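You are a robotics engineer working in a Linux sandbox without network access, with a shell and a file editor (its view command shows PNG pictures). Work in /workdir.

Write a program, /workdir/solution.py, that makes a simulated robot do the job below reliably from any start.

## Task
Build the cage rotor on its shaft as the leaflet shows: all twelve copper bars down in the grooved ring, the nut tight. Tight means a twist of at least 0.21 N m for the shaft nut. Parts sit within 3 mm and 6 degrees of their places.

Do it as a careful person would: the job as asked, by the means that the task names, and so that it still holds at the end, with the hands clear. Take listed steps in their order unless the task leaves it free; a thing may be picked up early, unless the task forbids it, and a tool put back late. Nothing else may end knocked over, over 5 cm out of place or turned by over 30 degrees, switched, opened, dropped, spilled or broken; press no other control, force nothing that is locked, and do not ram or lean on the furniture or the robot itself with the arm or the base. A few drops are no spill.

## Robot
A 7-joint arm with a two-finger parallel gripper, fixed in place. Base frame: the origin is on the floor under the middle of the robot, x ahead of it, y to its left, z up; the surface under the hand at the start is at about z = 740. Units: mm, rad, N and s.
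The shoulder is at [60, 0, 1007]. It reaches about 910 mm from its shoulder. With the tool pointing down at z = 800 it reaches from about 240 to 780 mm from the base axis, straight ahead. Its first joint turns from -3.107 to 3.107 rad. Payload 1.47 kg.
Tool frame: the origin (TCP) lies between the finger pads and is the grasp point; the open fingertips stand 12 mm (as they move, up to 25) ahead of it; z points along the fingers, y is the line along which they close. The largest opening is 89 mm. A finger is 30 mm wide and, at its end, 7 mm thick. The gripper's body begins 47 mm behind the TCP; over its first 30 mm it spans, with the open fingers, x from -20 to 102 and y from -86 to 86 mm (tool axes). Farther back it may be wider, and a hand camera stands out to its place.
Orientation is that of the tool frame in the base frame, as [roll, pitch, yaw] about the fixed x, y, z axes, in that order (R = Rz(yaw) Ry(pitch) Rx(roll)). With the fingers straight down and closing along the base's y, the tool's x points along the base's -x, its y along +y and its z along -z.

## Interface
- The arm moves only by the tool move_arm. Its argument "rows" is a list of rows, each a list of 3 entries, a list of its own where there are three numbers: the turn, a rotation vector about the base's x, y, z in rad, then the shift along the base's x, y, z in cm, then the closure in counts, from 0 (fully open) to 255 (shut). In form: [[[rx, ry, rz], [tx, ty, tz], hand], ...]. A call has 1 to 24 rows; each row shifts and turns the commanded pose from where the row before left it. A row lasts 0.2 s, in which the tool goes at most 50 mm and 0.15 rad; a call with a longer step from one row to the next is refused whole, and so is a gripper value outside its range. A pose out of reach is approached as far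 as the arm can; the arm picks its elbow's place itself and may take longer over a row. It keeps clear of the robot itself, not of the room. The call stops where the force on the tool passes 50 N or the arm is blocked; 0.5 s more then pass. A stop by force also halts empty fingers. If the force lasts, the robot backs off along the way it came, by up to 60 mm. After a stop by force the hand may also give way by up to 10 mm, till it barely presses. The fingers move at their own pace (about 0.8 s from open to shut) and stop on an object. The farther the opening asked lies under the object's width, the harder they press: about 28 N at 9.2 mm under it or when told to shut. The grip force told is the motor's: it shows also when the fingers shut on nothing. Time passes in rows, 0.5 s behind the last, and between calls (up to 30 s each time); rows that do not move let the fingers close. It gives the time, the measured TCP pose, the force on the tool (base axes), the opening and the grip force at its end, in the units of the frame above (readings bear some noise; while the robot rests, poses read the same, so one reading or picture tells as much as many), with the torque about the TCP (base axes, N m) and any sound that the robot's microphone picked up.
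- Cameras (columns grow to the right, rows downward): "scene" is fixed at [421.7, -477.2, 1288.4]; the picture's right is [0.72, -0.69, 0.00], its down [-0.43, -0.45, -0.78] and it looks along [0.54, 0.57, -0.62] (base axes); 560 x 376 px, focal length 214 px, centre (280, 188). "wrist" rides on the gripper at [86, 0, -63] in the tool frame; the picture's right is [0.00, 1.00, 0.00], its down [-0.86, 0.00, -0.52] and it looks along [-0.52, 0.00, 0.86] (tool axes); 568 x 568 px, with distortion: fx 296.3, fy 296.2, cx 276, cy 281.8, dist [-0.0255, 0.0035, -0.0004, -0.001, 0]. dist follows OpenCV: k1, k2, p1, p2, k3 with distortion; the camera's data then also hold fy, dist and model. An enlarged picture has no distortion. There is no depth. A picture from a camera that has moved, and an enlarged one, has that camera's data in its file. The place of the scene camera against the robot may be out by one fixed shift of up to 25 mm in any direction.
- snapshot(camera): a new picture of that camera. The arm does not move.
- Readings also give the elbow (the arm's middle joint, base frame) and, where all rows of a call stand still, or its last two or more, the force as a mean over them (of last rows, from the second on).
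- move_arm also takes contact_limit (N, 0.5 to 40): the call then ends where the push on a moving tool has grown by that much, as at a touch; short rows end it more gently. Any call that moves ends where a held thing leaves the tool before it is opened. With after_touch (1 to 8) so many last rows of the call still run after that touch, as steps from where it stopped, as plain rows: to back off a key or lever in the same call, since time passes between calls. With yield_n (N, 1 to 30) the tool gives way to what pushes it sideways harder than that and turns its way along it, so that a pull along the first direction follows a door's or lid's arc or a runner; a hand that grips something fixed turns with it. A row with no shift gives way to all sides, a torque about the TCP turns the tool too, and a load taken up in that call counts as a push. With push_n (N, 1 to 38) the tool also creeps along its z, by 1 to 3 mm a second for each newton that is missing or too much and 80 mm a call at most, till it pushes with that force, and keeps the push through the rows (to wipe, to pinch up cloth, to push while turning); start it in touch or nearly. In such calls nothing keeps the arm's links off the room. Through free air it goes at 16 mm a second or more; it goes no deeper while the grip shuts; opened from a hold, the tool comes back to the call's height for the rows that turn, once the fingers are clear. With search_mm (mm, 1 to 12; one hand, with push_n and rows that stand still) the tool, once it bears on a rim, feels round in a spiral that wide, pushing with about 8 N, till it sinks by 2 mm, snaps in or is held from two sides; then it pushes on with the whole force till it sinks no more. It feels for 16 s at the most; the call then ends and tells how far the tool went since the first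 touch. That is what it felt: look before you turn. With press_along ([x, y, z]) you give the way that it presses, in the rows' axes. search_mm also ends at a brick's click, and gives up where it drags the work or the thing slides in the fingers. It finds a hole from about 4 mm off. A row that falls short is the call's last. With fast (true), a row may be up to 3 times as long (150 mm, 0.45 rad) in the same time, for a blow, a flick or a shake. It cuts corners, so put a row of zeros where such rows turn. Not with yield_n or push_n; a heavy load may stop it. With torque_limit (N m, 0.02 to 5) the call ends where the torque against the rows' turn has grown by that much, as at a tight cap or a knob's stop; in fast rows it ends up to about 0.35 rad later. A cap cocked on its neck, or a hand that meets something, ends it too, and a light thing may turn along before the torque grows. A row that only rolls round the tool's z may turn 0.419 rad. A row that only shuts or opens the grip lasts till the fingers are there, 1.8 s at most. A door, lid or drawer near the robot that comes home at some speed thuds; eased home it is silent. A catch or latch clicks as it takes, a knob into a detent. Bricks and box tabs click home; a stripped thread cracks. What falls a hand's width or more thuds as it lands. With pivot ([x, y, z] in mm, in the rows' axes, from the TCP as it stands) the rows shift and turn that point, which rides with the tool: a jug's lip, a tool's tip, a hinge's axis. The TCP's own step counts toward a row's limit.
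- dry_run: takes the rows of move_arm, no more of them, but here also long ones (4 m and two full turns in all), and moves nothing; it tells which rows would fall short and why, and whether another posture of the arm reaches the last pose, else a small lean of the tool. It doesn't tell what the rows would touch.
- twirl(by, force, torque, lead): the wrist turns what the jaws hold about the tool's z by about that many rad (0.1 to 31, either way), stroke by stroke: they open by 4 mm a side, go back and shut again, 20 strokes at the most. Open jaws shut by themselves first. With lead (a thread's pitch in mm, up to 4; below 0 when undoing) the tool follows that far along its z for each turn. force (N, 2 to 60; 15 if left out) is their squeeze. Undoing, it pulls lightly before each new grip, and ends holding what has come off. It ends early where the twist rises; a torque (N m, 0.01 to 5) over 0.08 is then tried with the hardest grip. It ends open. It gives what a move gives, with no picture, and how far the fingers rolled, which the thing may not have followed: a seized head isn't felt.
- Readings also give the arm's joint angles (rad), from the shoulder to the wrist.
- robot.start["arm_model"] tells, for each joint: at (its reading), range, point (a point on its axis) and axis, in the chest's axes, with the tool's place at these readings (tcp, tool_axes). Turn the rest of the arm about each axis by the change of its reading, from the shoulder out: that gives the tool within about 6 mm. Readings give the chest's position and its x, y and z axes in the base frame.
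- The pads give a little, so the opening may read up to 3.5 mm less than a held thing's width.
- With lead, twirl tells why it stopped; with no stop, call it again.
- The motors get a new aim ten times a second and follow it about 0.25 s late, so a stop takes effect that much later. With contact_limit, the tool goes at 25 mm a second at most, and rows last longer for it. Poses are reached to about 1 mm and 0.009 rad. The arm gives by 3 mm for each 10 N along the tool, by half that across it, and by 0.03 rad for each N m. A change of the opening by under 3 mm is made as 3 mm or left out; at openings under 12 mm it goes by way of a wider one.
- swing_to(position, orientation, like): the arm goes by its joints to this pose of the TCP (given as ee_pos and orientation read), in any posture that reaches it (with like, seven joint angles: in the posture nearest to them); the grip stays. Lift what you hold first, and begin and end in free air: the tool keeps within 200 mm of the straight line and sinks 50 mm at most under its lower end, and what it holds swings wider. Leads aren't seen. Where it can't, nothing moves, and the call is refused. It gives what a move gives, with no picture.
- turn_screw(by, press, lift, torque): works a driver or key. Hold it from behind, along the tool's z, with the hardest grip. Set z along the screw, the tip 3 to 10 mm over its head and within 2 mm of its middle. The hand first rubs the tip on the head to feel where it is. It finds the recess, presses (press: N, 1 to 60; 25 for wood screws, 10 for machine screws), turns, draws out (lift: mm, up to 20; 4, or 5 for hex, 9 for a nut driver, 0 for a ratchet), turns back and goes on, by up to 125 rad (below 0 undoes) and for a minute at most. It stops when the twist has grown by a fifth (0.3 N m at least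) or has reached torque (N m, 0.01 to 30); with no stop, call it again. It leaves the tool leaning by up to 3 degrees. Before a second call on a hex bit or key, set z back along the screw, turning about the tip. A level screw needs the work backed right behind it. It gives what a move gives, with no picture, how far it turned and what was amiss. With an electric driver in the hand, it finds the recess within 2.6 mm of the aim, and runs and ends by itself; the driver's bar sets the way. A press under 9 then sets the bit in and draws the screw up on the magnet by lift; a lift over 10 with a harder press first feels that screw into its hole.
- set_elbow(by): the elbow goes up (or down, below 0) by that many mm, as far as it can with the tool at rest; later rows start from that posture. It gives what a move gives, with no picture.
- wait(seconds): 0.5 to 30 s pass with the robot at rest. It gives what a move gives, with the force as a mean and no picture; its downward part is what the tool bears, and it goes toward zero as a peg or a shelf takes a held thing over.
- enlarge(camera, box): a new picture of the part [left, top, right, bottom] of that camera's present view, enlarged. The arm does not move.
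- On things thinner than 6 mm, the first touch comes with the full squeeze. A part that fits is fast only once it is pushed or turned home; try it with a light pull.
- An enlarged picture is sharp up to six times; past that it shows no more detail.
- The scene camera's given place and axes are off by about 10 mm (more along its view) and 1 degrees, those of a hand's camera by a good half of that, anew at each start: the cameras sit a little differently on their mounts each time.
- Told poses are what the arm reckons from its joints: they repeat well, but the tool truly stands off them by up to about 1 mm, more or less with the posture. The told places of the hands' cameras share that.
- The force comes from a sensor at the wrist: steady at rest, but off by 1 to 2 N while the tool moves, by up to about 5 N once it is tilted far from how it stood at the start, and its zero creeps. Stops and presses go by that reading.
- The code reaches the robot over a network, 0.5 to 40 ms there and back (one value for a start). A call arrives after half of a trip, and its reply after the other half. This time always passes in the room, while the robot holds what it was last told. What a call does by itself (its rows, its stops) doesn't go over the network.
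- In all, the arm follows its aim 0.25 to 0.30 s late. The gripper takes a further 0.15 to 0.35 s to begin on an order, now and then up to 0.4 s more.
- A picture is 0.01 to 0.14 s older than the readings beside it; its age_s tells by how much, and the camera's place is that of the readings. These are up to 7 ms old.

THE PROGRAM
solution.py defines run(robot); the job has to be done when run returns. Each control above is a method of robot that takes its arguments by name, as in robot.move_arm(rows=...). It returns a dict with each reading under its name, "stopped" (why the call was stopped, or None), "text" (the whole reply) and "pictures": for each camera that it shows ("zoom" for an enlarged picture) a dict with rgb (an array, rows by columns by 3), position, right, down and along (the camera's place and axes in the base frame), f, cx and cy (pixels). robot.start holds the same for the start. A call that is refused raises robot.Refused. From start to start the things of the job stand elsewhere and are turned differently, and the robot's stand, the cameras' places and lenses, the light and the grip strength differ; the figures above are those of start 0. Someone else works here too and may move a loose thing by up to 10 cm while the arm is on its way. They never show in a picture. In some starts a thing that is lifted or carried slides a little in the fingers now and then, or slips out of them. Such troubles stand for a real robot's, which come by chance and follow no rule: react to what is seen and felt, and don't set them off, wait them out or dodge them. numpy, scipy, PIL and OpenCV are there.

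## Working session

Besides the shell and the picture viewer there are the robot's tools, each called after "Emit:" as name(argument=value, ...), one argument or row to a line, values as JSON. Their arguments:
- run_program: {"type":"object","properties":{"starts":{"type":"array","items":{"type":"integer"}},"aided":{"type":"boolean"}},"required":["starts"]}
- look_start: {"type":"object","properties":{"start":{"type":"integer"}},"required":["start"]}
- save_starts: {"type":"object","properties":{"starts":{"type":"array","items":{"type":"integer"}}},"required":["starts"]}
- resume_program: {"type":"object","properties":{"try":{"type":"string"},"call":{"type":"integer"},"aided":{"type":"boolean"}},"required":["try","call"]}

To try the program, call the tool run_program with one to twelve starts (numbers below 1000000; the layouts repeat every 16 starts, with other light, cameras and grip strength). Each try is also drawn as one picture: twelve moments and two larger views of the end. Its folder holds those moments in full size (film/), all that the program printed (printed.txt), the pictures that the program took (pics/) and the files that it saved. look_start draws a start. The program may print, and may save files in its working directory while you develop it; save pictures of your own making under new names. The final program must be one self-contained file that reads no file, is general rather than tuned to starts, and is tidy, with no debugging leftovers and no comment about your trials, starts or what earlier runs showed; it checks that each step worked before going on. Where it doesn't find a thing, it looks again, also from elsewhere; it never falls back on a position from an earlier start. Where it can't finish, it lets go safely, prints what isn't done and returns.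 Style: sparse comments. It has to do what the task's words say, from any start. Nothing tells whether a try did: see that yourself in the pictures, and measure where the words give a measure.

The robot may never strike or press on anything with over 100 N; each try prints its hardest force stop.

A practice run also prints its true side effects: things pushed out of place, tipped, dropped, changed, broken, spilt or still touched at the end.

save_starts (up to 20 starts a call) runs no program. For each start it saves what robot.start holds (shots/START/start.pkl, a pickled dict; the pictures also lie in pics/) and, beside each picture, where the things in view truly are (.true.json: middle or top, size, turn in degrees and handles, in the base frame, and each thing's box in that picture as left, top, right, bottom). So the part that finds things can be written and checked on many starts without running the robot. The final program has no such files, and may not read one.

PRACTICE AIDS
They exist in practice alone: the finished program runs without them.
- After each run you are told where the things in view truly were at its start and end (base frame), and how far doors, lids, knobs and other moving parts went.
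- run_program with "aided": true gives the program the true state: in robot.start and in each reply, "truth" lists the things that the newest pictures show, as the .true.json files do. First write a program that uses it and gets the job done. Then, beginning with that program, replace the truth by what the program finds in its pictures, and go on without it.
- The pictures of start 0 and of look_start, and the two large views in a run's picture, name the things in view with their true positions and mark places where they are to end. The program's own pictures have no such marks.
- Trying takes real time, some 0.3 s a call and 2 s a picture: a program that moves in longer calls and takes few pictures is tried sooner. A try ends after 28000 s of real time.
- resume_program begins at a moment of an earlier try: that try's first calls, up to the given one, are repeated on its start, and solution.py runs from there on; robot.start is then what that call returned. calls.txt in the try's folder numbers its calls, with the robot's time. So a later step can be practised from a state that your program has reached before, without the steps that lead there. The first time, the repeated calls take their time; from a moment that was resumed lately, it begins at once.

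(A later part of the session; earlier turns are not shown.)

```bash
cd /workdir && wc -l src/* && cat src/a_head.py src/b_view.py
```

```text
  140 src/a_head.py
  104 src/b_view.py
  363 src/c_find.py
  129 src/d_arm.py
   88 src/e_room.py
  353 src/f_job.py
    2 src/z_run.py
 1179 total
"""Builds a cage rotor: grooved ring, four packs, twelve bars, drilled ring, collar, nut.

Units are mm, rad and N, in the robot's base frame. A frame is a 4x4 matrix; a stance
of the tool is [x, y, z, yaw, lean x, lean y], where yaw points toward the hand camera.
"""
import itertools
from dataclasses import dataclass

import cv2
import numpy as np
from scipy.spatial.transform import Rotation

X, Y, Z = np.eye(3)
TABLE = 740.0
SHOULDER = np.array([60.0, 0.0, 1007.0])

# The fixture, as heights over the floor.
PLATE_TOP, CHUCK_TOP, SHOULDER_TOP = TABLE + 12.5, TABLE + 45, TABLE + 55
STACK_TOP, THREAD_TOP, SHAFT_TOP = TABLE + 111, TABLE + 142, TABLE + 152
HOLE_CIRCLE, THREAD_PITCH = 22.5, 1.5
HOLE_ANGLES = np.arange(12) * np.pi / 6

RACK_TOP = TABLE + 30
RACK_HALF = (98.0, 36.0)
RACK_HOLES = np.array([[32 * (i - 2.5), y, 0] for y in (-22, 22) for i in range(6)])


@dataclass(frozen=True)
class Kind:
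    name: str
    radius: float
    height: float
    bore: float = 0.0
    hole: float = 0.0
    copper: bool = False


GROOVED = Kind('grooved ring', 29, 10, 16, copper=True)
PACK = Kind('lamination pack', 29, 14, 8.2, hole=3.3)
BAR = Kind('copper bar', 3, 74, copper=True)
DRILLED = Kind('drilled ring', 29, 10, 16, hole=3.5, copper=True)
COLLAR = Kind('spacer collar', 13, 16, 8.25)
NUT = Kind('shaft nut', 14.2, 12, 7.6)


class Failed(Exception):
    """A step didn't work."""


def log(*words):  #D
    with open('log.txt', 'a') as file:  #D
        with np.printoptions(precision=2, suppress=True, linewidth=200):  #D
            print(*[round(float(w), 3) if isinstance(w, (float, np.floating)) else w for w in words], file=file)  #D
#D
#D
# ---------------------------------------------------------------- geometry

def norm(v):
    return float(np.linalg.norm(v))


def wrap(angle, period=2 * np.pi):
    return (angle + period / 2) % period - period / 2


def heading(angle):
    return np.array([np.cos(angle), np.sin(angle), 0.0])


def bearing(v):
    return float(np.arctan2(v[1], v[0]))


def rotation(vector):
    return Rotation.from_rotvec(vector).as_matrix()


def turn_of(matrix):
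    return Rotation.from_matrix(matrix).as_rotvec()


def swing(a, b):
    """The shortest turn from direction a to direction b."""
    axis = np.cross(a, b)
    return axis / max(norm(axis), 1e-12) * np.arctan2(norm(axis), a @ b)


def frame(position, axes=np.eye(3)):
    result = np.eye(4)
    result[:3, :3], result[:3, 3] = axes, position
    return result


def upright(position, yaw=0.0):
    return frame(position, rotation(yaw * Z))


def inverse(pose):
    return np.linalg.inv(pose)


def carry(pose, points):
    return np.asarray(points) @ pose[:3, :3].T + pose[:3, 3]


def nudged(pose, twist):
    """The pose shifted, and turned about its own origin, along the base's axes."""
    return frame(pose[:3, 3] + twist[:3], rotation(twist[3:]) @ pose[:3, :3])


def tilt_of(pose):
    return float(np.arccos(min(1.0, abs(pose[2, 2]))))


def azimuth(position):
    return bearing(position[:2] - SHOULDER[:2])


def stance(position, yaw, tilt=0.0):
    """A positive tilt raises the camera and points the fingers toward its side."""
    position = np.asarray(position, float)
    yaw = azimuth(position) + wrap(yaw - azimuth(position))
    return np.r_[position, yaw, tilt * np.sin(yaw), -tilt * np.cos(yaw)]


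def frame_of(q):
    return frame(q[:3], rotation([q[4], q[5], 0]) @ rotation(q[3] * Z) @ np.diag([1.0, -1, -1]))


def stance_of(pose, near_yaw=None):
    lean = swing(-Z, pose[:3, 2])
    yaw = bearing(rotation(-lean) @ pose[:3, 0])
    near_yaw = azimuth(pose[:3, 3]) if near_yaw is None else near_yaw
    return np.r_[pose[:3, 3], near_yaw + wrap(yaw - near_yaw), lean[:2]]


def shifted(q, by):
    return np.r_[q[:3] + by, q[3:]]


# ---------------------------------------------------------------- pictures

def told_frame(picture):
    u, _, v = np.linalg.svd(np.transpose([picture['right'], picture['down'], picture['along']]))
    return frame(picture['position'], u @ v)


def mounted(told, mount):
    return told @ frame(mount[:3], rotation(mount[3:]))


def sample(image, pixels):
    flat = np.asarray(pixels, np.float32).reshape(-1, 2)
    padded = np.vstack([flat, np.zeros((-len(flat) % 1024, 2), np.float32)]).reshape(-1, 1024, 2)
    values = cv2.remap(image, padded, None, cv2.INTER_LINEAR, borderMode=cv2.BORDER_REPLICATE)
    return values.reshape(-1, *image.shape[2:])[:len(flat)].reshape(*pixels.shape[:-1], *image.shape[2:])


def edge_field(tones):
    """Edge directions as double-angle vectors, whose length saturates for clear edges."""
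    gx = cv2.Sobel(tones, cv2.CV_32F, 1, 0, scale=1 / 8)
    gy = cv2.Sobel(tones, cv2.CV_32F, 0, 1, scale=1 / 8)
    xx, yy, xy = (gx * gx).sum(2), (gy * gy).sum(2), (gx * gy).sum(2)
    floor = max(0.15 ** 2, 6 * float(np.median(xx + yy)))
    return np.dstack([xx - yy, 2 * xy]) / (xx + yy + floor)[..., None], np.sqrt(floor)


class View:
    """One picture with its camera; mount is the shared correction of the camera's pose."""

    def __init__(self, picture, mount):
        self.rgb = np.asarray(picture['rgb'], np.float32)
        self.f, self.centre = picture['f'], np.array([picture['cx'], picture['cy']])
        self.told, self.mount = told_frame(picture), mount
        self.tones = cv2.GaussianBlur(np.sqrt(self.rgb + 4), (0, 0), 0.8)
        self.field, self.grain = edge_field(self.tones)

    @property
    def pose(self):
        return mounted(self.told, self.mount)

    @property
    def eye(self):
        return self.pose[:3, 3]

    def project(self, points):
        seen = carry(inverse(self.pose), points)
        return seen[..., :2] / np.maximum(seen[..., 2:], 1) * self.f + self.centre

    def inside(self, pixels, border=3):
        return ((pixels > border) & (pixels < np.array(self.rgb.shape[1::-1]) - 1 - border)).all(-1)

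    def scale(self, point):
        """Pixels to the millimetre."""
        return self.f / max(carry(inverse(self.pose), point)[2], 20)

    def on_plane(self, pixels, z):
        rays = np.c_[(np.reshape(pixels, (-1, 2)) - self.centre) / self.f, np.ones(np.size(pixels) // 2)]
        rays = rays @ self.pose[:3, :3].T
        return self.eye + rays * ((z - self.eye[2]) / np.minimum(rays[:, 2], -0.3))[:, None]

    def colour(self, points):
        return sample(self.rgb, self.project(points))

    def plan(self, z):
        """The picture laid on the plane z, one pixel to the mm, with its validity and origin."""
        rows, columns = self.rgb.shape[:2]
        corners = self.on_plane([[0, 0], [columns, 0], [0, rows], [columns, rows]], z)[:, :2]
        low = np.maximum(corners.min(0), [120, -800]).astype(int)
        high = np.maximum(np.minimum(corners.max(0), [1080, 620]).astype(int), low + 80)
        x, y = np.meshgrid(np.arange(low[0], high[0]), np.arange(low[1], high[1]))
        pixels = self.project(np.dstack([x, y, np.full(x.shape, z)]))
        blur = 0.4 * self.scale(np.r_[(low + high) / 2, z])
        return sample(cv2.GaussianBlur(self.rgb, (0, 0), blur), pixels), self.inside(pixels), low

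    def normals(self, points, tangents):
        pixels = self.project(points)
        along = self.project(points + 0.01 * tangents) - pixels
        along /= np.maximum(np.linalg.norm(along, axis=-1, keepdims=True), 1e-12)
        return pixels, along[..., ::-1] * [-1, 1]

    def agreement(self, points, tangents, field=None):
        """How clearly an edge of the expected direction runs through each point."""
        pixels, normal = self.normals(points, tangents)
        found = sample(self.field if field is None else field, pixels)
        nx, ny = normal[..., 0], normal[..., 1]
        return (found[..., 0] * (nx * nx - ny * ny) + found[..., 1] * 2 * nx * ny) * self.inside(pixels)

    def edge_offsets(self, points, tangents, spread):
        """For each point: pixels per mm of its motion, pixels to the edge nearby, and a weight."""
        pixels, normal = self.normals(points, tangents)
        steps = np.linspace(-2.5 * spread - 1, 2.5 * spread + 1, int(min(61, 10 * spread + 9)))
        line = pixels[:, None] + normal[:, None] * steps[:, None]
        side = max(0.7, spread / 12) * normal[:, None]
        strength = np.linalg.norm(sample(self.tones, line + side) - sample(self.tones, line - side), axis=2)
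        pull = strength ** 3 * np.exp(-steps ** 2 / (2 * spread ** 2)) + 1e-12
        offset = (pull * steps).sum(1) / pull.sum(1)
        strength = (pull * strength).sum(1) / pull.sum(1)
        weight = self.inside(pixels) * strength ** 2 / (strength ** 2 + (4 * self.grain) ** 2)
        slope = np.stack([((self.project(points + 0.01 * axis) - pixels) * normal).sum(1) / 0.01
                          for axis in (X, Y, Z)], axis=1)
        return slope, offset, weight / (1 + (offset / spread) ** 2)
```

```bash
cd /workdir && cat src/c_find.py
```

```text
# ---------------------------------------------------------------- shapes
# A shape maps the eye's place, in the thing's own frame, to the curves seen from there.
# A curve is an array of points with their tangents.

def circle(radius, z, centre=(0, 0), count=48):
    a = (np.arange(count) + 0.5) * 2 * np.pi / count
    return np.c_[centre[0] + radius * np.cos(a), centre[1] + radius * np.sin(a), np.full(count, z),
                 -np.sin(a), np.cos(a), np.zeros(count)]


def line(a, b, count=16):
    a, b = np.array(a, float), np.array(b, float)
    return np.c_[np.linspace(a, b, count), np.tile((b - a) / norm(b - a), (count, 1))]


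def rectangle(half_x, half_y, z):
    sides = [line([s * half_x, -0.85 * half_y, z], [s * half_x, 0.85 * half_y, z]) for s in (-1, 1)]
    return np.vstack(sides + [line([-0.85 * half_x, s * half_y, z], [0.85 * half_x, s * half_y, z]) for s in (-1, 1)])


def flanks(radius, low, high, eye, centre=(0, 0), count=8):
    """The two lines that bound a cylinder as the eye sees it."""
    toward = eye[:2] - centre
    spread = np.arccos(min(1.0, radius / max(norm(toward), 1e-6)))
    feet = [np.r_[centre, 0] + radius * heading(bearing(toward) + s * spread) for s in (-1, 1)]
    return np.vstack([line(foot + low * Z, foot + high * Z, count) for foot in feet])


def facing(curve, eye):
    return curve[((eye - curve[:, :3])[:, :2] * curve[:, :2]).sum(1) > 0]


def unhidden(curve, eye, radius, low, high):
    """Drops the points that a cylinder on the z axis hides."""
    rays = curve[:, None, :3] + (eye - curve[:, None, :3]) * np.linspace(0.01, 0.9, 80)[:, None]
    within = (np.hypot(rays[..., 0], rays[..., 1]) < radius) & (rays[..., 2] > low) & (rays[..., 2] < high)
    return curve[~within.any(1)]


def part_shape(kind):
    """A ring about its middle; the keyway lies along x and the groove opens toward z."""
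    def curves(eye):
        side = 1 if eye[2] > 0 else -1
        face = side * (kind.height / 2 - 0.8)
        found = [circle(kind.radius, face, count=72), circle(kind.bore, face)]
        if kind.hole:
            found.append(np.vstack([circle(kind.hole, face, HOLE_CIRCLE * heading(a)[:2], 12) for a in HOLE_ANGLES]))
        if kind is GROOVED and side > 0:
            found += [circle(26.4, face), circle(18.6, face)]
        if norm(eye[:2]) > kind.radius + 0.25 * abs(eye[2]):
            found.append(np.vstack([facing(circle(kind.radius, -face), eye), flanks(kind.radius, -face, face, eye, count=4)]))
        return found
    return curves


def on_shaft(shape, pose):
    """The shape of a part at this pose, less what the shaft hides."""
    top = SHAFT_TOP - pose[2, 3]
    return lambda eye: [unhidden(curve, eye, 9.5, 0, top) for curve in shape(eye)]


def fixture_shape(eye):
    """About the foot of the shaft's axis, on the table."""
    lower = [circle(15.5, 53.8), circle(33, 43.5, count=72), rectangle(55, 65, 11.7)]
    for radius, low, high in ((10.5, 55, 142), (7, 142, 152), (32.5, 12, 43)):
        lower = [unhidden(curve, eye, radius, low, high) for curve in lower]
    return [circle(4.5, 152, count=32), circle(6, 150.5, count=32), *lower]


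def key_shape(eye):
    """The key's outer edges and its foot, for a key along x."""
    edges = [line([10.3, y, 58], [10.3, y, 107], 24) for y in (-2, 2)]
    return [unhidden(curve, eye, 8.3, 55, 142) for curve in edges]


def rack_shape(eye):
    """About the middle of its top."""
    holes = np.vstack([circle(4, 0, hole[:2], 10) for hole in RACK_HOLES])
    return [rectangle(*RACK_HALF, -0.7), holes]


def bar_shape(eye):
    """About its middle: its flanks, the end nearer to the eye and the visible edge of the other."""
    side = 1 if eye[2] > 0 else -1
    return [flanks(3, -34, 34, eye, count=30), circle(3, side * 35.8, count=16),
            facing(circle(3, -side * 35.8, count=24), eye)]


# ---------------------------------------------------------------- fitting

SLIDE, SLIDE_TURN, MOVE, MOVE_TURN, ANY = [0, 1], [0, 1, 5], [0, 1, 2], [0, 1, 2, 5], [0, 1, 2, 3, 4, 5]


def curves_at(view, shape, pose):
    return [curve for curve in shape(carry(inverse(pose), view.eye)) if len(curve)]


def placed(curve, pose):
    return carry(pose, curve[:, :3]), curve[:, 3:] @ pose[:3, :3].T


def grid(*spans):
    """All twists with the given (index, reach, step) spans."""
    axes = [[0.0]] * 6
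    for index, reach, step in spans:
        axes[index] = np.arange(-reach, reach + step / 2, step)
    return np.array(list(itertools.product(*axes)))


def search(view, shape, pose, twists, blur):
    """The best of the poses that the twists give, judged on edges blurred by so many mm."""
    field = cv2.GaussianBlur(view.field, (0, 0), max(0.8, blur * view.scale(pose[:3, 3])))
    curves = curves_at(view, shape, pose)
    shares = np.concatenate([np.full(len(curve), 1 / len(curve)) for curve in curves])
    points, tangents = placed(np.vstack(curves), frame(np.zeros(3), pose[:3, :3]))
    scores = []
    for batch in np.array_split(twists, len(twists) // 500 + 1):
        turns = rotation(batch[:, 3:]).transpose(0, 2, 1)
        moved = points @ turns + (pose[:3, 3] + batch[:, :3])[:, None]
        scores.append(view.agreement(moved, tangents @ turns, field) @ shares)
    return nudged(pose, twists[np.concatenate(scores).argmax()])


def spreads(view, pose, start):
    """Search widths in pixels, from start mm down to about a pixel."""
    widest = max(1.5, start * view.scale(pose[:3, 3]))
    return np.r_[np.geomspace(widest, 1.3, 10), 1.3, 1.3]


def refine(view, shape, pose, free, start=1.0, axes=np.eye(3)):
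    """Draws the shape onto the edges; free lists the shifts and turns, along axes, that may change."""
    basis = np.kron(np.eye(2), axes)[:, free]
    damping = np.diag(np.array([0.05, 0.05, 0.05, 20, 20, 20])[free])
    for spread in spreads(view, pose, start):
        points, tangents = placed(np.vstack(curves_at(view, shape, pose)), pose)
        slope, offset, weight = view.edge_offsets(points, tangents, spread)
        rows = np.c_[slope, np.cross(points - pose[:3, 3], slope)] @ basis
        step = np.linalg.solve(rows.T * weight @ rows + damping, rows.T * weight @ offset)
        pose = nudged(pose, basis @ step * 1.3)
    return pose


def support(view, shape, pose):
    """For each curve, the share of it that runs along an edge."""
    shares = []
    for curve in curves_at(view, shape, pose):
        points, tangents = placed(curve, pose)
        pixels, normal = view.normals(points, tangents)
        slack = max(1.0, 0.25 * view.scale(pose[:3, 3]))
        double = np.c_[normal[:, 0] ** 2 - normal[:, 1] ** 2, 2 * normal[:, 0] * normal[:, 1]]
        near = [(sample(view.field, pixels + s * slack * normal) * double).sum(1) for s in (-1, 0, 1)]
        shares.append(np.mean((np.max(near, axis=0) > 0.45) & view.inside(pixels)))
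    return np.array(shares)


def calibrate(views, fixture):
    """Finds the fixture's pose and the camera's true seat on the hand from several views."""
    mount, sights = views[0].mount, []
    for view in views:
        pose = search(view, fixture_shape, fixture, grid((0, 30, 3), (1, 30, 3), (2, 24, 4)), 2.0)
        pose = search(view, fixture_shape, pose, grid((0, 3, 1), (1, 3, 1), (2, 6, 1.5)), 0.7)
        pose = refine(view, fixture_shape, pose, MOVE_TURN, 1.5)
        pose = refine(view, fixture_shape, pose, ANY, 0.6)
        log('sight', pose[:3, 3], support(view, fixture_shape, pose))  #D
        if support(view, fixture_shape, pose).mean() > 0.6:
            points, tangents = placed(np.vstack(curves_at(view, fixture_shape, pose)), pose)
            sights.append((view, carry(inverse(pose), points), *view.normals(points, tangents)))
    if len(sights) < 4:
        return None
    for _ in range(6):
        rows, errors = [], []
        for view, local, pixels, normal in sights:
            points, axes = carry(fixture, local), view.pose[:3, :3]
            now = view.project(points)
            slope = np.stack([((view.project(points + 0.01 * a) - now) * normal).sum(1) / 0.01 for a in (X, Y, Z)], 1)
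            rows.append(np.c_[-slope @ axes, -np.cross(points - view.eye, slope) @ axes,
                              slope[:, :2], np.cross(points - fixture[:3, 3], slope)[:, 2]])
            errors.append(((pixels - now) * normal).sum(1))
        step = np.linalg.lstsq(np.vstack(rows), np.concatenate(errors), rcond=None)[0]
        mount += step[:6]
        fixture = nudged(fixture, np.r_[step[6:8], 0, 0, 0, step[8]])
    log('mount', mount[:3], mount[3:] * 100, 'fixture', fixture[:3, 3], bearing(fixture[:, 0]), 'rms', [round(float(np.std(e)), 2) for e in errors])  #D
    return fixture if np.std(np.concatenate(errors)) < 3 else None


def key_bearing(views, fixture):
    """The direction in which the dark key stands out from the shaft."""
    def darkness(angle):
        pose, found = upright(fixture[:3, 3], angle), []
        for view in views:
            if heading(angle) @ (view.eye - fixture[:3, 3]) > 35:
                edges = np.mean([view.agreement(*placed(c, pose)).mean() for c in curves_at(view, key_shape, pose)])
                face = view.colour(placed(line([10.3, 0, 58], [10.3, 0, 107]), pose)[0])
                found.append(edges - np.median(face[:, 2]) / np.median(view.rgb[..., 2]))
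        return np.mean(found) if found else -9
    angles = np.radians(np.arange(0, 360, 3.0))
    best = angles[np.argmax([darkness(a) for a in angles])]
    log('key', np.sort([darkness(a) for a in angles])[::-1][:12])  #D
    angles = best + np.radians(np.arange(-3, 3.1, 0.5))
    return wrap(angles[np.argmax([darkness(a) for a in angles])])


# ---------------------------------------------------------------- finding

@dataclass
class Thing:
    kind: Kind
    pose: np.ndarray
    score: float = 0.0

    @property
    def place(self):
        return self.pose[:3, 3]


def redness(rgb):
    return (rgb[..., 0] - rgb[..., 2]) / (rgb[..., 0] + rgb[..., 2] + 20)


def round_places(view, z):
    """Places on the plane z where the picture shows a circle of a part's size."""
    plan, valid, origin = view.plan(z)
    field = edge_field(cv2.GaussianBlur(np.sqrt(plan + 4), (0, 0), 0.6))[0] * valid[..., None]
    y, x = np.mgrid[-33:34, -33:34]
    radius, double, places = np.hypot(x, y), 2 * np.arctan2(y, x), []
    for radii, kinds in (((28.7,), (PACK, DRILLED, GROOVED)), ((13.5, 8), (NUT, COLLAR))):
        ring = sum(np.exp(-(radius - r) ** 2 / 1.5) / r for r in radii)
        score = sum(cv2.filter2D(field[..., i].astype(np.float32), -1, (ring * wave(double) / ring.sum()).astype(np.float32))
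                    for i, wave in enumerate((np.cos, np.sin)))
        peaks = np.argwhere((score > 0.33) & (score == cv2.dilate(score, np.ones((25, 25)))))
        peaks = sorted(peaks, key=lambda peak: -score[tuple(peak)])[:10]
        places += [(np.r_[origin + peak[::-1], z], kinds) for peak in peaks]
    return places


def face_colour(view, kind, pose):
    side = np.sign(carry(inverse(pose), view.eye)[2])
    radius = {PACK: 15, DRILLED: 27.5, GROOVED: 22.5}.get(kind, (kind.radius + kind.bore) / 2)
    return np.median(view.colour(placed(circle(radius, side * kind.height / 2), pose)[0]), axis=0)


def judged(view, kind, pose, shape=None):
    """The part with a score for how well the picture bears it out."""
    shares = support(view, shape or part_shape(kind), pose)
    score = shares[:4 if kind is GROOVED else 3 if kind.hole else 2]
    if (redness(face_colour(view, kind, pose)) > 0.22) != kind.copper:
        score = score * 0.5
    return Thing(kind, pose, float(score.mean() + score.min()) / 2)


def with_keyway(view, pose):
    """Turns a pack's frame by whole holes till x points into the keyway."""
    z = np.sign(carry(inverse(pose), view.eye)[2]) * (PACK.height / 2 - 0.4)
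    shades = []
    for angle in HOLE_ANGLES:
        turned = pose @ upright([0, 0, 0], angle)
        slot, face = (view.colour(carry(turned, [[r, y, z] for y in (-1, 0, 1)])).sum() for r in (9.7, 14))
        shades.append((slot + 30) / (face + 30))
    log('   keyway', np.sort(shades)[:4])  #D
    return pose @ upright([0, 0, 0], HOLE_ANGLES[np.argmin(shades)])


def fit_flat(view, kind, place, reach=2.0):
    """Fits a part that lies flat near the place."""
    shape, pose = part_shape(kind), upright(place)
    spans = [(0, reach, 1), (1, reach, 1)] + ([(5, np.pi / 12, np.pi / 60)] if kind.hole else [])
    pose = search(view, shape, pose, grid(*spans), 0.6)
    return judged(view, kind, refine(view, shape, pose, SLIDE_TURN if kind.hole else SLIDE, 0.7))


def flat_parts(view, level=TABLE):
    """The parts that lie flat on the level."""
    found = []
    for place, kinds in round_places(view, level + 12):
        pixel = view.project(place)
        fits = [fit_flat(view, kind, view.on_plane(pixel, level + kind.height - 0.8)[0] - (kind.height / 2 - 0.8) * Z, 1)
                for kind in kinds]
        if kinds[0] is NUT:
            fits = [max(fits, key=lambda fit: small_part_match(view, fit))]
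        found.append(max(fits, key=lambda fit: fit.score))
        if DEBUG: log('   cand', place, [(f.kind.name[:5], round(f.score, 2), face_colour(view, f.kind, f.pose).round()) for f in fits])  #D
    return distinct([thing for thing in found if thing.score > 0.6])


def small_part_match(view, thing):
    """Tells the nut from the collar, by their sizes and the bright face of the nut."""
    shape = part_shape(thing.kind)
    edges = np.mean([view.agreement(*placed(c, thing.pose)).mean() for c in curves_at(view, shape, thing.pose)[:2]])
    around = np.median(view.colour(placed(circle(24, -thing.kind.height / 2), thing.pose)[0]), axis=0)
    shine = np.log((face_colour(view, thing.kind, thing.pose)[1] + 5) / (0.6 * around[1] + 5))
    return edges + 0.3 * np.clip(shine, -1, 1) * (1 if thing.kind is NUT else -1)


def distinct(things):
    kept = []
    for thing in sorted(things, key=lambda t: -t.score - t.kind.radius / 50):
        if all(norm((thing.place - other.place)[:2]) > 0.8 * (thing.kind.radius + other.kind.radius) for other in kept):
            kept.append(thing)
    return kept


def patches(mask, origin, least, most):
    """Middle and direction of the long side of each patch of a fitting area."""
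    mask = cv2.morphologyEx(mask.astype(np.uint8), cv2.MORPH_CLOSE, np.ones((5, 5)))
    mask = cv2.morphologyEx(mask, cv2.MORPH_OPEN, np.ones((9, 9)))
    for contour in cv2.findContours(mask, cv2.RETR_EXTERNAL, cv2.CHAIN_APPROX_SIMPLE)[0]:
        middle, (width, height), angle = cv2.minAreaRect(contour)
        if least < width * height < most:
            yield origin + middle, np.radians(angle + (90 if height > width else 0))


def best_of(view, shape, guesses, twists, least):
    found = []
    for pose in guesses:
        pose = search(view, shape, pose, twists, 2.0)
        pose = refine(view, shape, refine(view, shape, pose, SLIDE_TURN, 2.5), MOVE_TURN, 1.0)
        found.append((support(view, shape, pose).mean(), pose))
        if DEBUG: log('   patch', pose[:3, 3], bearing(pose[:, 0]), support(view, shape, pose))  #D
    return [entry for entry in found if entry[0] > least]


def fixtures_in(view):
    plan, valid, origin = view.plan(PLATE_TOP)
    red, green, blue = plan.transpose(2, 0, 1)
    mask = valid & (green > 1.12 * red + 2) & (green > 1.02 * blue)
    guesses = [upright(np.r_[middle, TABLE], angle + turn)
               for middle, angle in patches(mask, origin, 8000, 24000) for turn in (0, np.pi / 2)]
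    return best_of(view, fixture_shape, guesses, grid((0, 15, 3), (1, 15, 3), (5, 0.1, 0.05)), 0.6)


def racks_in(view):
    plan, valid, origin = view.plan(RACK_TOP)
    mask = valid & (redness(plan) > 0.15) & (plan[..., 1] > 0.6 * plan[..., 0])
    guesses = [upright(np.r_[middle, RACK_TOP], angle) for middle, angle in patches(mask, origin, 9000, 32000)]
    return best_of(view, rack_shape, guesses, grid((0, 21, 3), (1, 21, 3), (5, 0.2, 0.04)), 0.5)


def leaflet_in(views, shaft):
    """The frame at the middle of the leaflet's foot, x pointing into it, and half its width."""
    size = np.array([460, 1000])
    origin = shaft[:2] + [60, -500]
    x, y = np.meshgrid(np.arange(0, size[0], 2.0), np.arange(0, size[1], 2.0))
    points = np.dstack([x + origin[0], y + origin[1], np.full(x.shape, TABLE)])
    paper = np.full(x.shape, np.nan)
    for view in views:
        pixels = view.project(points)
        seen = view.inside(pixels) & (pixels[..., 1] < view.centre[1])
        paper = np.fmin(paper, np.where(seen, redness(sample(view.rgb, pixels)) > -0.08, np.nan))
    paper = np.nan_to_num(paper, nan=0.5).astype(np.float32)
    along, best = np.arange(-480, 480, 4.0), (0, None)
    for angle, depth in itertools.product(np.arange(-0.4, 0.41, 0.02), np.arange(120, 360, 4.0)):
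        foot = shaft[:2] + [depth, 0] + along[:, None] * heading(angle + np.pi / 2)[:2]
        behind, before = (sample(paper, (foot + d * heading(angle)[:2] - origin) / 2) for d in (5, -5))
        runs = np.convolve(behind - before, np.ones(85) / 85, 'same')
        if runs.max() > best[0]:
            best = runs.max(), upright(np.r_[foot[runs.argmax()], TABLE], angle)
    log('leaflet', best[0], best[1][:3, 3], bearing(best[1][:, 0]))  #D
    return best[1] if best[0] > 0.5 else None


DEBUG = False  #D
#D
#D
```

```bash
cd /workdir && cat src/d_arm.py src/e_room.py
```

```text
# ---------------------------------------------------------------- arm

OPEN = 88.8


def finger_tip(opening):
    """How far the fingertips stand ahead of the TCP; the fingers swing on 55 mm links."""
    return np.sqrt(55.0 ** 2 - (opening / 2 - 8.9) ** 2) - 30.0


def closure_for(opening):
    return int(np.clip(round((OPEN - opening) / 0.35), 0, 255))


def spare_reach(q):
    """How far the wrist is from the arm's full stretch."""
    along = frame_of(q)[:3, 2]
    flange = q[:3] - 247 * along - SHOULDER
    axial = flange @ along
    return 650 - np.hypot(norm(flange - axial * along) - 76, axial)


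def spare_roll(q):
    return 2.85 - 0.6 * norm(q[4:]) - abs(q[3] - azimuth(q))


def reachable(q, spare=8.0):
    return spare_reach(q) >= spare and spare_roll(q) >= 0 and norm(q[:2] - SHOULDER[:2]) > 190


def pulled_in(q):
    while spare_reach(q) < 8 and norm(q[:2] - SHOULDER[:2]) > 250:
        q = shifted(q, -3 * heading(azimuth(q)))
    return q


def stepped(corners, step, turn):
    """The stances after the first along the corners, at most a step and a turn apart."""
    way = []
    for a, b in zip(corners, corners[1:]):
        count = int(np.ceil(max(norm((b - a)[:3]) / step, (abs(b[3] - a[3]) + norm((b - a)[4:])) / turn) - 1e-6))
        way += [a + (b - a) * (i + 1) / count for i in range(count)]
    return way


class Arm:
    def __init__(self, robot):
        self.robot = robot
        self.closure = 0
        self.mount = np.zeros(6)
        self.lens = robot.start['pictures']['wrist']
        model = robot.start['arm_model']
        tool = frame(np.add(model['tcp'], [0, 0, SHOULDER[2]]), np.transpose(model['tool_axes']))
        self.camera = inverse(tool) @ told_frame(self.lens)
        self.calls = 0  #D
        self.settle(robot.start)

    def settle(self, reply):
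        """Takes the measured pose as the aim, as after any call that ended on its own."""
        self.reply = reply
        joints = reply['joint angles']
        self.aim = stance_of(self.tool, azimuth(self.tool[:3, 3]) - joints[6])

    @property
    def tool(self):
        return frame(self.reply['ee_pos'], Rotation.from_euler('xyz', self.reply['orientation']).as_matrix())

    @property
    def opening(self):
        return self.reply['opening']

    @property
    def force(self):
        return np.array(self.reply['force'])

    def move(self, *goals, step=45.0, rest=0, **options):
        """Goes through the stances; tells whether the last one was reached."""
        path = [self.aim, *stepped([self.aim, *goals], step, 0.145)]
        path += path[-1:] * (rest if len(path) > 1 else max(rest, 1))
        for first in range(0, len(path) - 1, 24):
            piece = path[first:first + 25]
            frames = [frame_of(q) for q in piece]
            rows = [[turn_of(b[:3, :3] @ a[:3, :3].T).tolist(), ((b - a)[:3, 3] / 10).tolist(), self.closure]
                    for a, b in zip(frames, frames[1:])]
            self.reply, self.aim = self.robot.move_arm(rows=rows, **options), piece[-1]
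            error = inverse(frames[-1]) @ self.tool
            self.calls += 1  #D
            log(f"  #{self.calls} t{self.reply['time']:.0f} mv", self.aim, 'err', self.tool[:3, 3] - self.aim[:3], 'F', self.force, 'op', self.opening, self.reply['finger_force'], self.reply['stopped'] or '', *[l for l in self.reply['text'].split('\n') if l.split(':')[0] not in ('time', 'ee_pos', 'orientation', 'force', 'moment', 'opening', 'finger_force', 'joint angles', 'elbow', 'chest position', 'chest axes') and not l.startswith('joints allow')])  #D
            if self.reply['stopped'] or norm(error[:3, 3]) > 8 or norm(turn_of(error[:3, :3])) > 0.06:
                self.settle(self.reply)
                return False
        return True

    def grip(self, opening):
        self.closure = closure_for(opening) if opening else 255
        self.move(rest=1)

    def home(self):
        q = stance([430, 0, 1100], 0)
        angles = Rotation.from_matrix(frame_of(q)[:3, :3]).as_euler('xyz')
        self.calls += 1  #D
        self.settle(self.robot.swing_to(position=q[:3].tolist(), orientation=angles.tolist(),
                                        like=[0, -0.3, 0, 2.0, 0, 1.45, 0]))

    def picture(self, box=(0, 0, 1, 1)):
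        """An undistorted part of the hand camera's view, given in shares of its size."""
        rows, columns = self.lens['rgb'].shape[:2]
        box = np.round(np.multiply(box, [columns, rows, columns, rows])).astype(int).tolist()
        view = View(self.robot.enlarge(camera='wrist', box=box)['pictures']['zoom'], self.mount)
        view.tool = view.told @ inverse(self.camera)
        self.calls += 1  #D
        view.number = self.calls  #D
        log(f'  #{self.calls} pic true-aim', (stance_of(view.tool, self.aim[3]) - self.aim) * [1, 1, 1, 100, 100, 100])  #D
        return view

    def look(self, points, margin):
        """A picture that takes in the points, with a margin round each."""
        camera = mounted(self.tool @ self.camera, self.mount)
        seen = carry(inverse(camera), np.reshape(points, (-1, 3)))
        depth = np.maximum(seen[:, 2:], 30)
        size = np.array(self.lens['rgb'].shape[1::-1])
        middle = (seen[:, :2] / depth * self.lens['f'] + [self.lens['cx'], self.lens['cy']]) / size
        extra = margin * np.linalg.norm(seen, axis=1, keepdims=True) / depth ** 2 * self.lens['f'] / size
        low, high = (middle - extra).min(0), (middle + extra).max(0)
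        half = np.clip((high - low).max() / 2, 1 / 12, 0.5)
        centre = np.clip((low + high) / 2, half, 1 - half)
        return self.picture(np.r_[centre - half, centre + half])


# ---------------------------------------------------------------- room for the hand

def block(*spans):
    axes = [np.linspace(low, high, int((high - low) / 10) + 2) for low, high in spans]
    return np.stack(np.meshgrid(*axes), axis=-1).reshape(-1, 3)


def hand_points(opening):
    """Points that fill the hand, in the tool's frame."""
    half, tip = opening / 2, finger_tip(opening)
    finger = np.vstack([block((-15, 15), (half, half + 7), (tip - 14, tip)),
                        block((-15, 15), (half, half + 13), (tip - 32, tip - 14)),
                        block((-17, 17), (half, half + 24), (tip - 48, tip - 32)),
                        block((-19, 19), (half, 58 + 0.65 * half), (-65, tip - 55))])
    body = [block((-20, 20), (-50, 50), (-55, -47)), block((-35, 35), (-52, 52), (-95, -80)),
            block((-62, -30), (-22, 22), (-95, -77)), block((35, 70), (-15, 15), (-95, -85)),
            block((70, 102), (-22, 22), (-85, -47)), block((-62, 50), (-55, 55), (-150, -145))]
    return np.vstack([finger, finger * [1, -1, 1], *body])


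def part_points(kind):
    heights = np.linspace(-kind.height / 2, kind.height / 2, int(kind.height / 10) + 2)
    return np.vstack([circle(r, z, count=int(r / 1.5) + 3)[:, :3] for z in heights for r in (kind.radius, kind.bore / 2)])


def outside(side, top):
    return np.where((side > 0) & (top > 0), np.hypot(side, top), np.maximum(side, top))


def from_post(points, middle, radius, top):
    return outside(np.linalg.norm(points[..., :2] - middle[:2], axis=-1) - radius, points[..., 2] - top)


def from_box(points, pose, half, top):
    local = np.abs(carry(inverse(pose), points)[..., :2]) - half
    return outside(outside(local[..., 0], local[..., 1]), points[..., 2] - top)


class Bench:
    """What is known to stand on the table."""

    def __init__(self):
        self.fixture = self.rack = self.leaflet = None
        self.rotor_top = CHUCK_TOP
        self.loose = []
        self.stock = set(range(12))

    @property
    def shaft(self):
        return self.fixture[:3, 3] * [1, 1, 0]

    def rack_hole(self, index):
        return carry(self.rack, RACK_HOLES[index])

    def from_leaflet(self, points):
        local = carry(inverse(self.leaflet), points)
        return outside(0.3 * local[..., 2] - 0.95 * local[..., 0], np.maximum(abs(local[..., 1]) - 215, local[..., 2] - 320))

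    def distance(self, points, but=None):
        """The least distance from the points to anything but the table and the thing or rack hole named."""
        gaps = [from_post(points, self.shaft, 8.5, SHAFT_TOP), from_post(points, self.shaft, 33, CHUCK_TOP),
                from_post(points, self.shaft, 29, self.rotor_top), from_box(points, self.fixture, (55, 65), PLATE_TOP + 6)]
        if self.leaflet is not None:
            gaps.append(self.from_leaflet(points))
        low = points[points[..., 2] < TABLE + 110]
        if len(low):
            gaps += [from_post(low, t.place, t.kind.radius, t.place[2] + t.kind.height / 2)
                     for t in self.loose if t is not but]
            if self.rack is not None:
                gaps.append(from_box(low, self.rack, RACK_HALF, RACK_TOP))
                gaps += [from_post(low, self.rack_hole(i), 3, TABLE + 80) for i in self.stock if i != but]
        return min(gap.min() for gap in gaps)

    def room(self, q, points, but=None):
        return self.distance(carry(frame_of(q), points), but)

    def route(self, start, goal, points):
        """The lowest way from one stance to another that keeps the points clear."""
        needed = min(18, self.room(start, points), self.room(goal, points)) - 1
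        hang = max(q[2] - carry(frame_of(q), points)[:, 2].min() for q in (start, goal))
        for height in np.arange(TABLE + 88 + hang, 1200, 20):
            corners = [start, *(np.r_[q[:2], max(q[2], height), q[3:]] for q in (start, goal)), goal]
            way = [start, *(pulled_in(q) for q in stepped(corners, 45, 0.145)[:-1]), goal]
            if all(self.room(q, points) >= needed for q in stepped(way, 15, 0.1)):
                break
        return way[1:]
```

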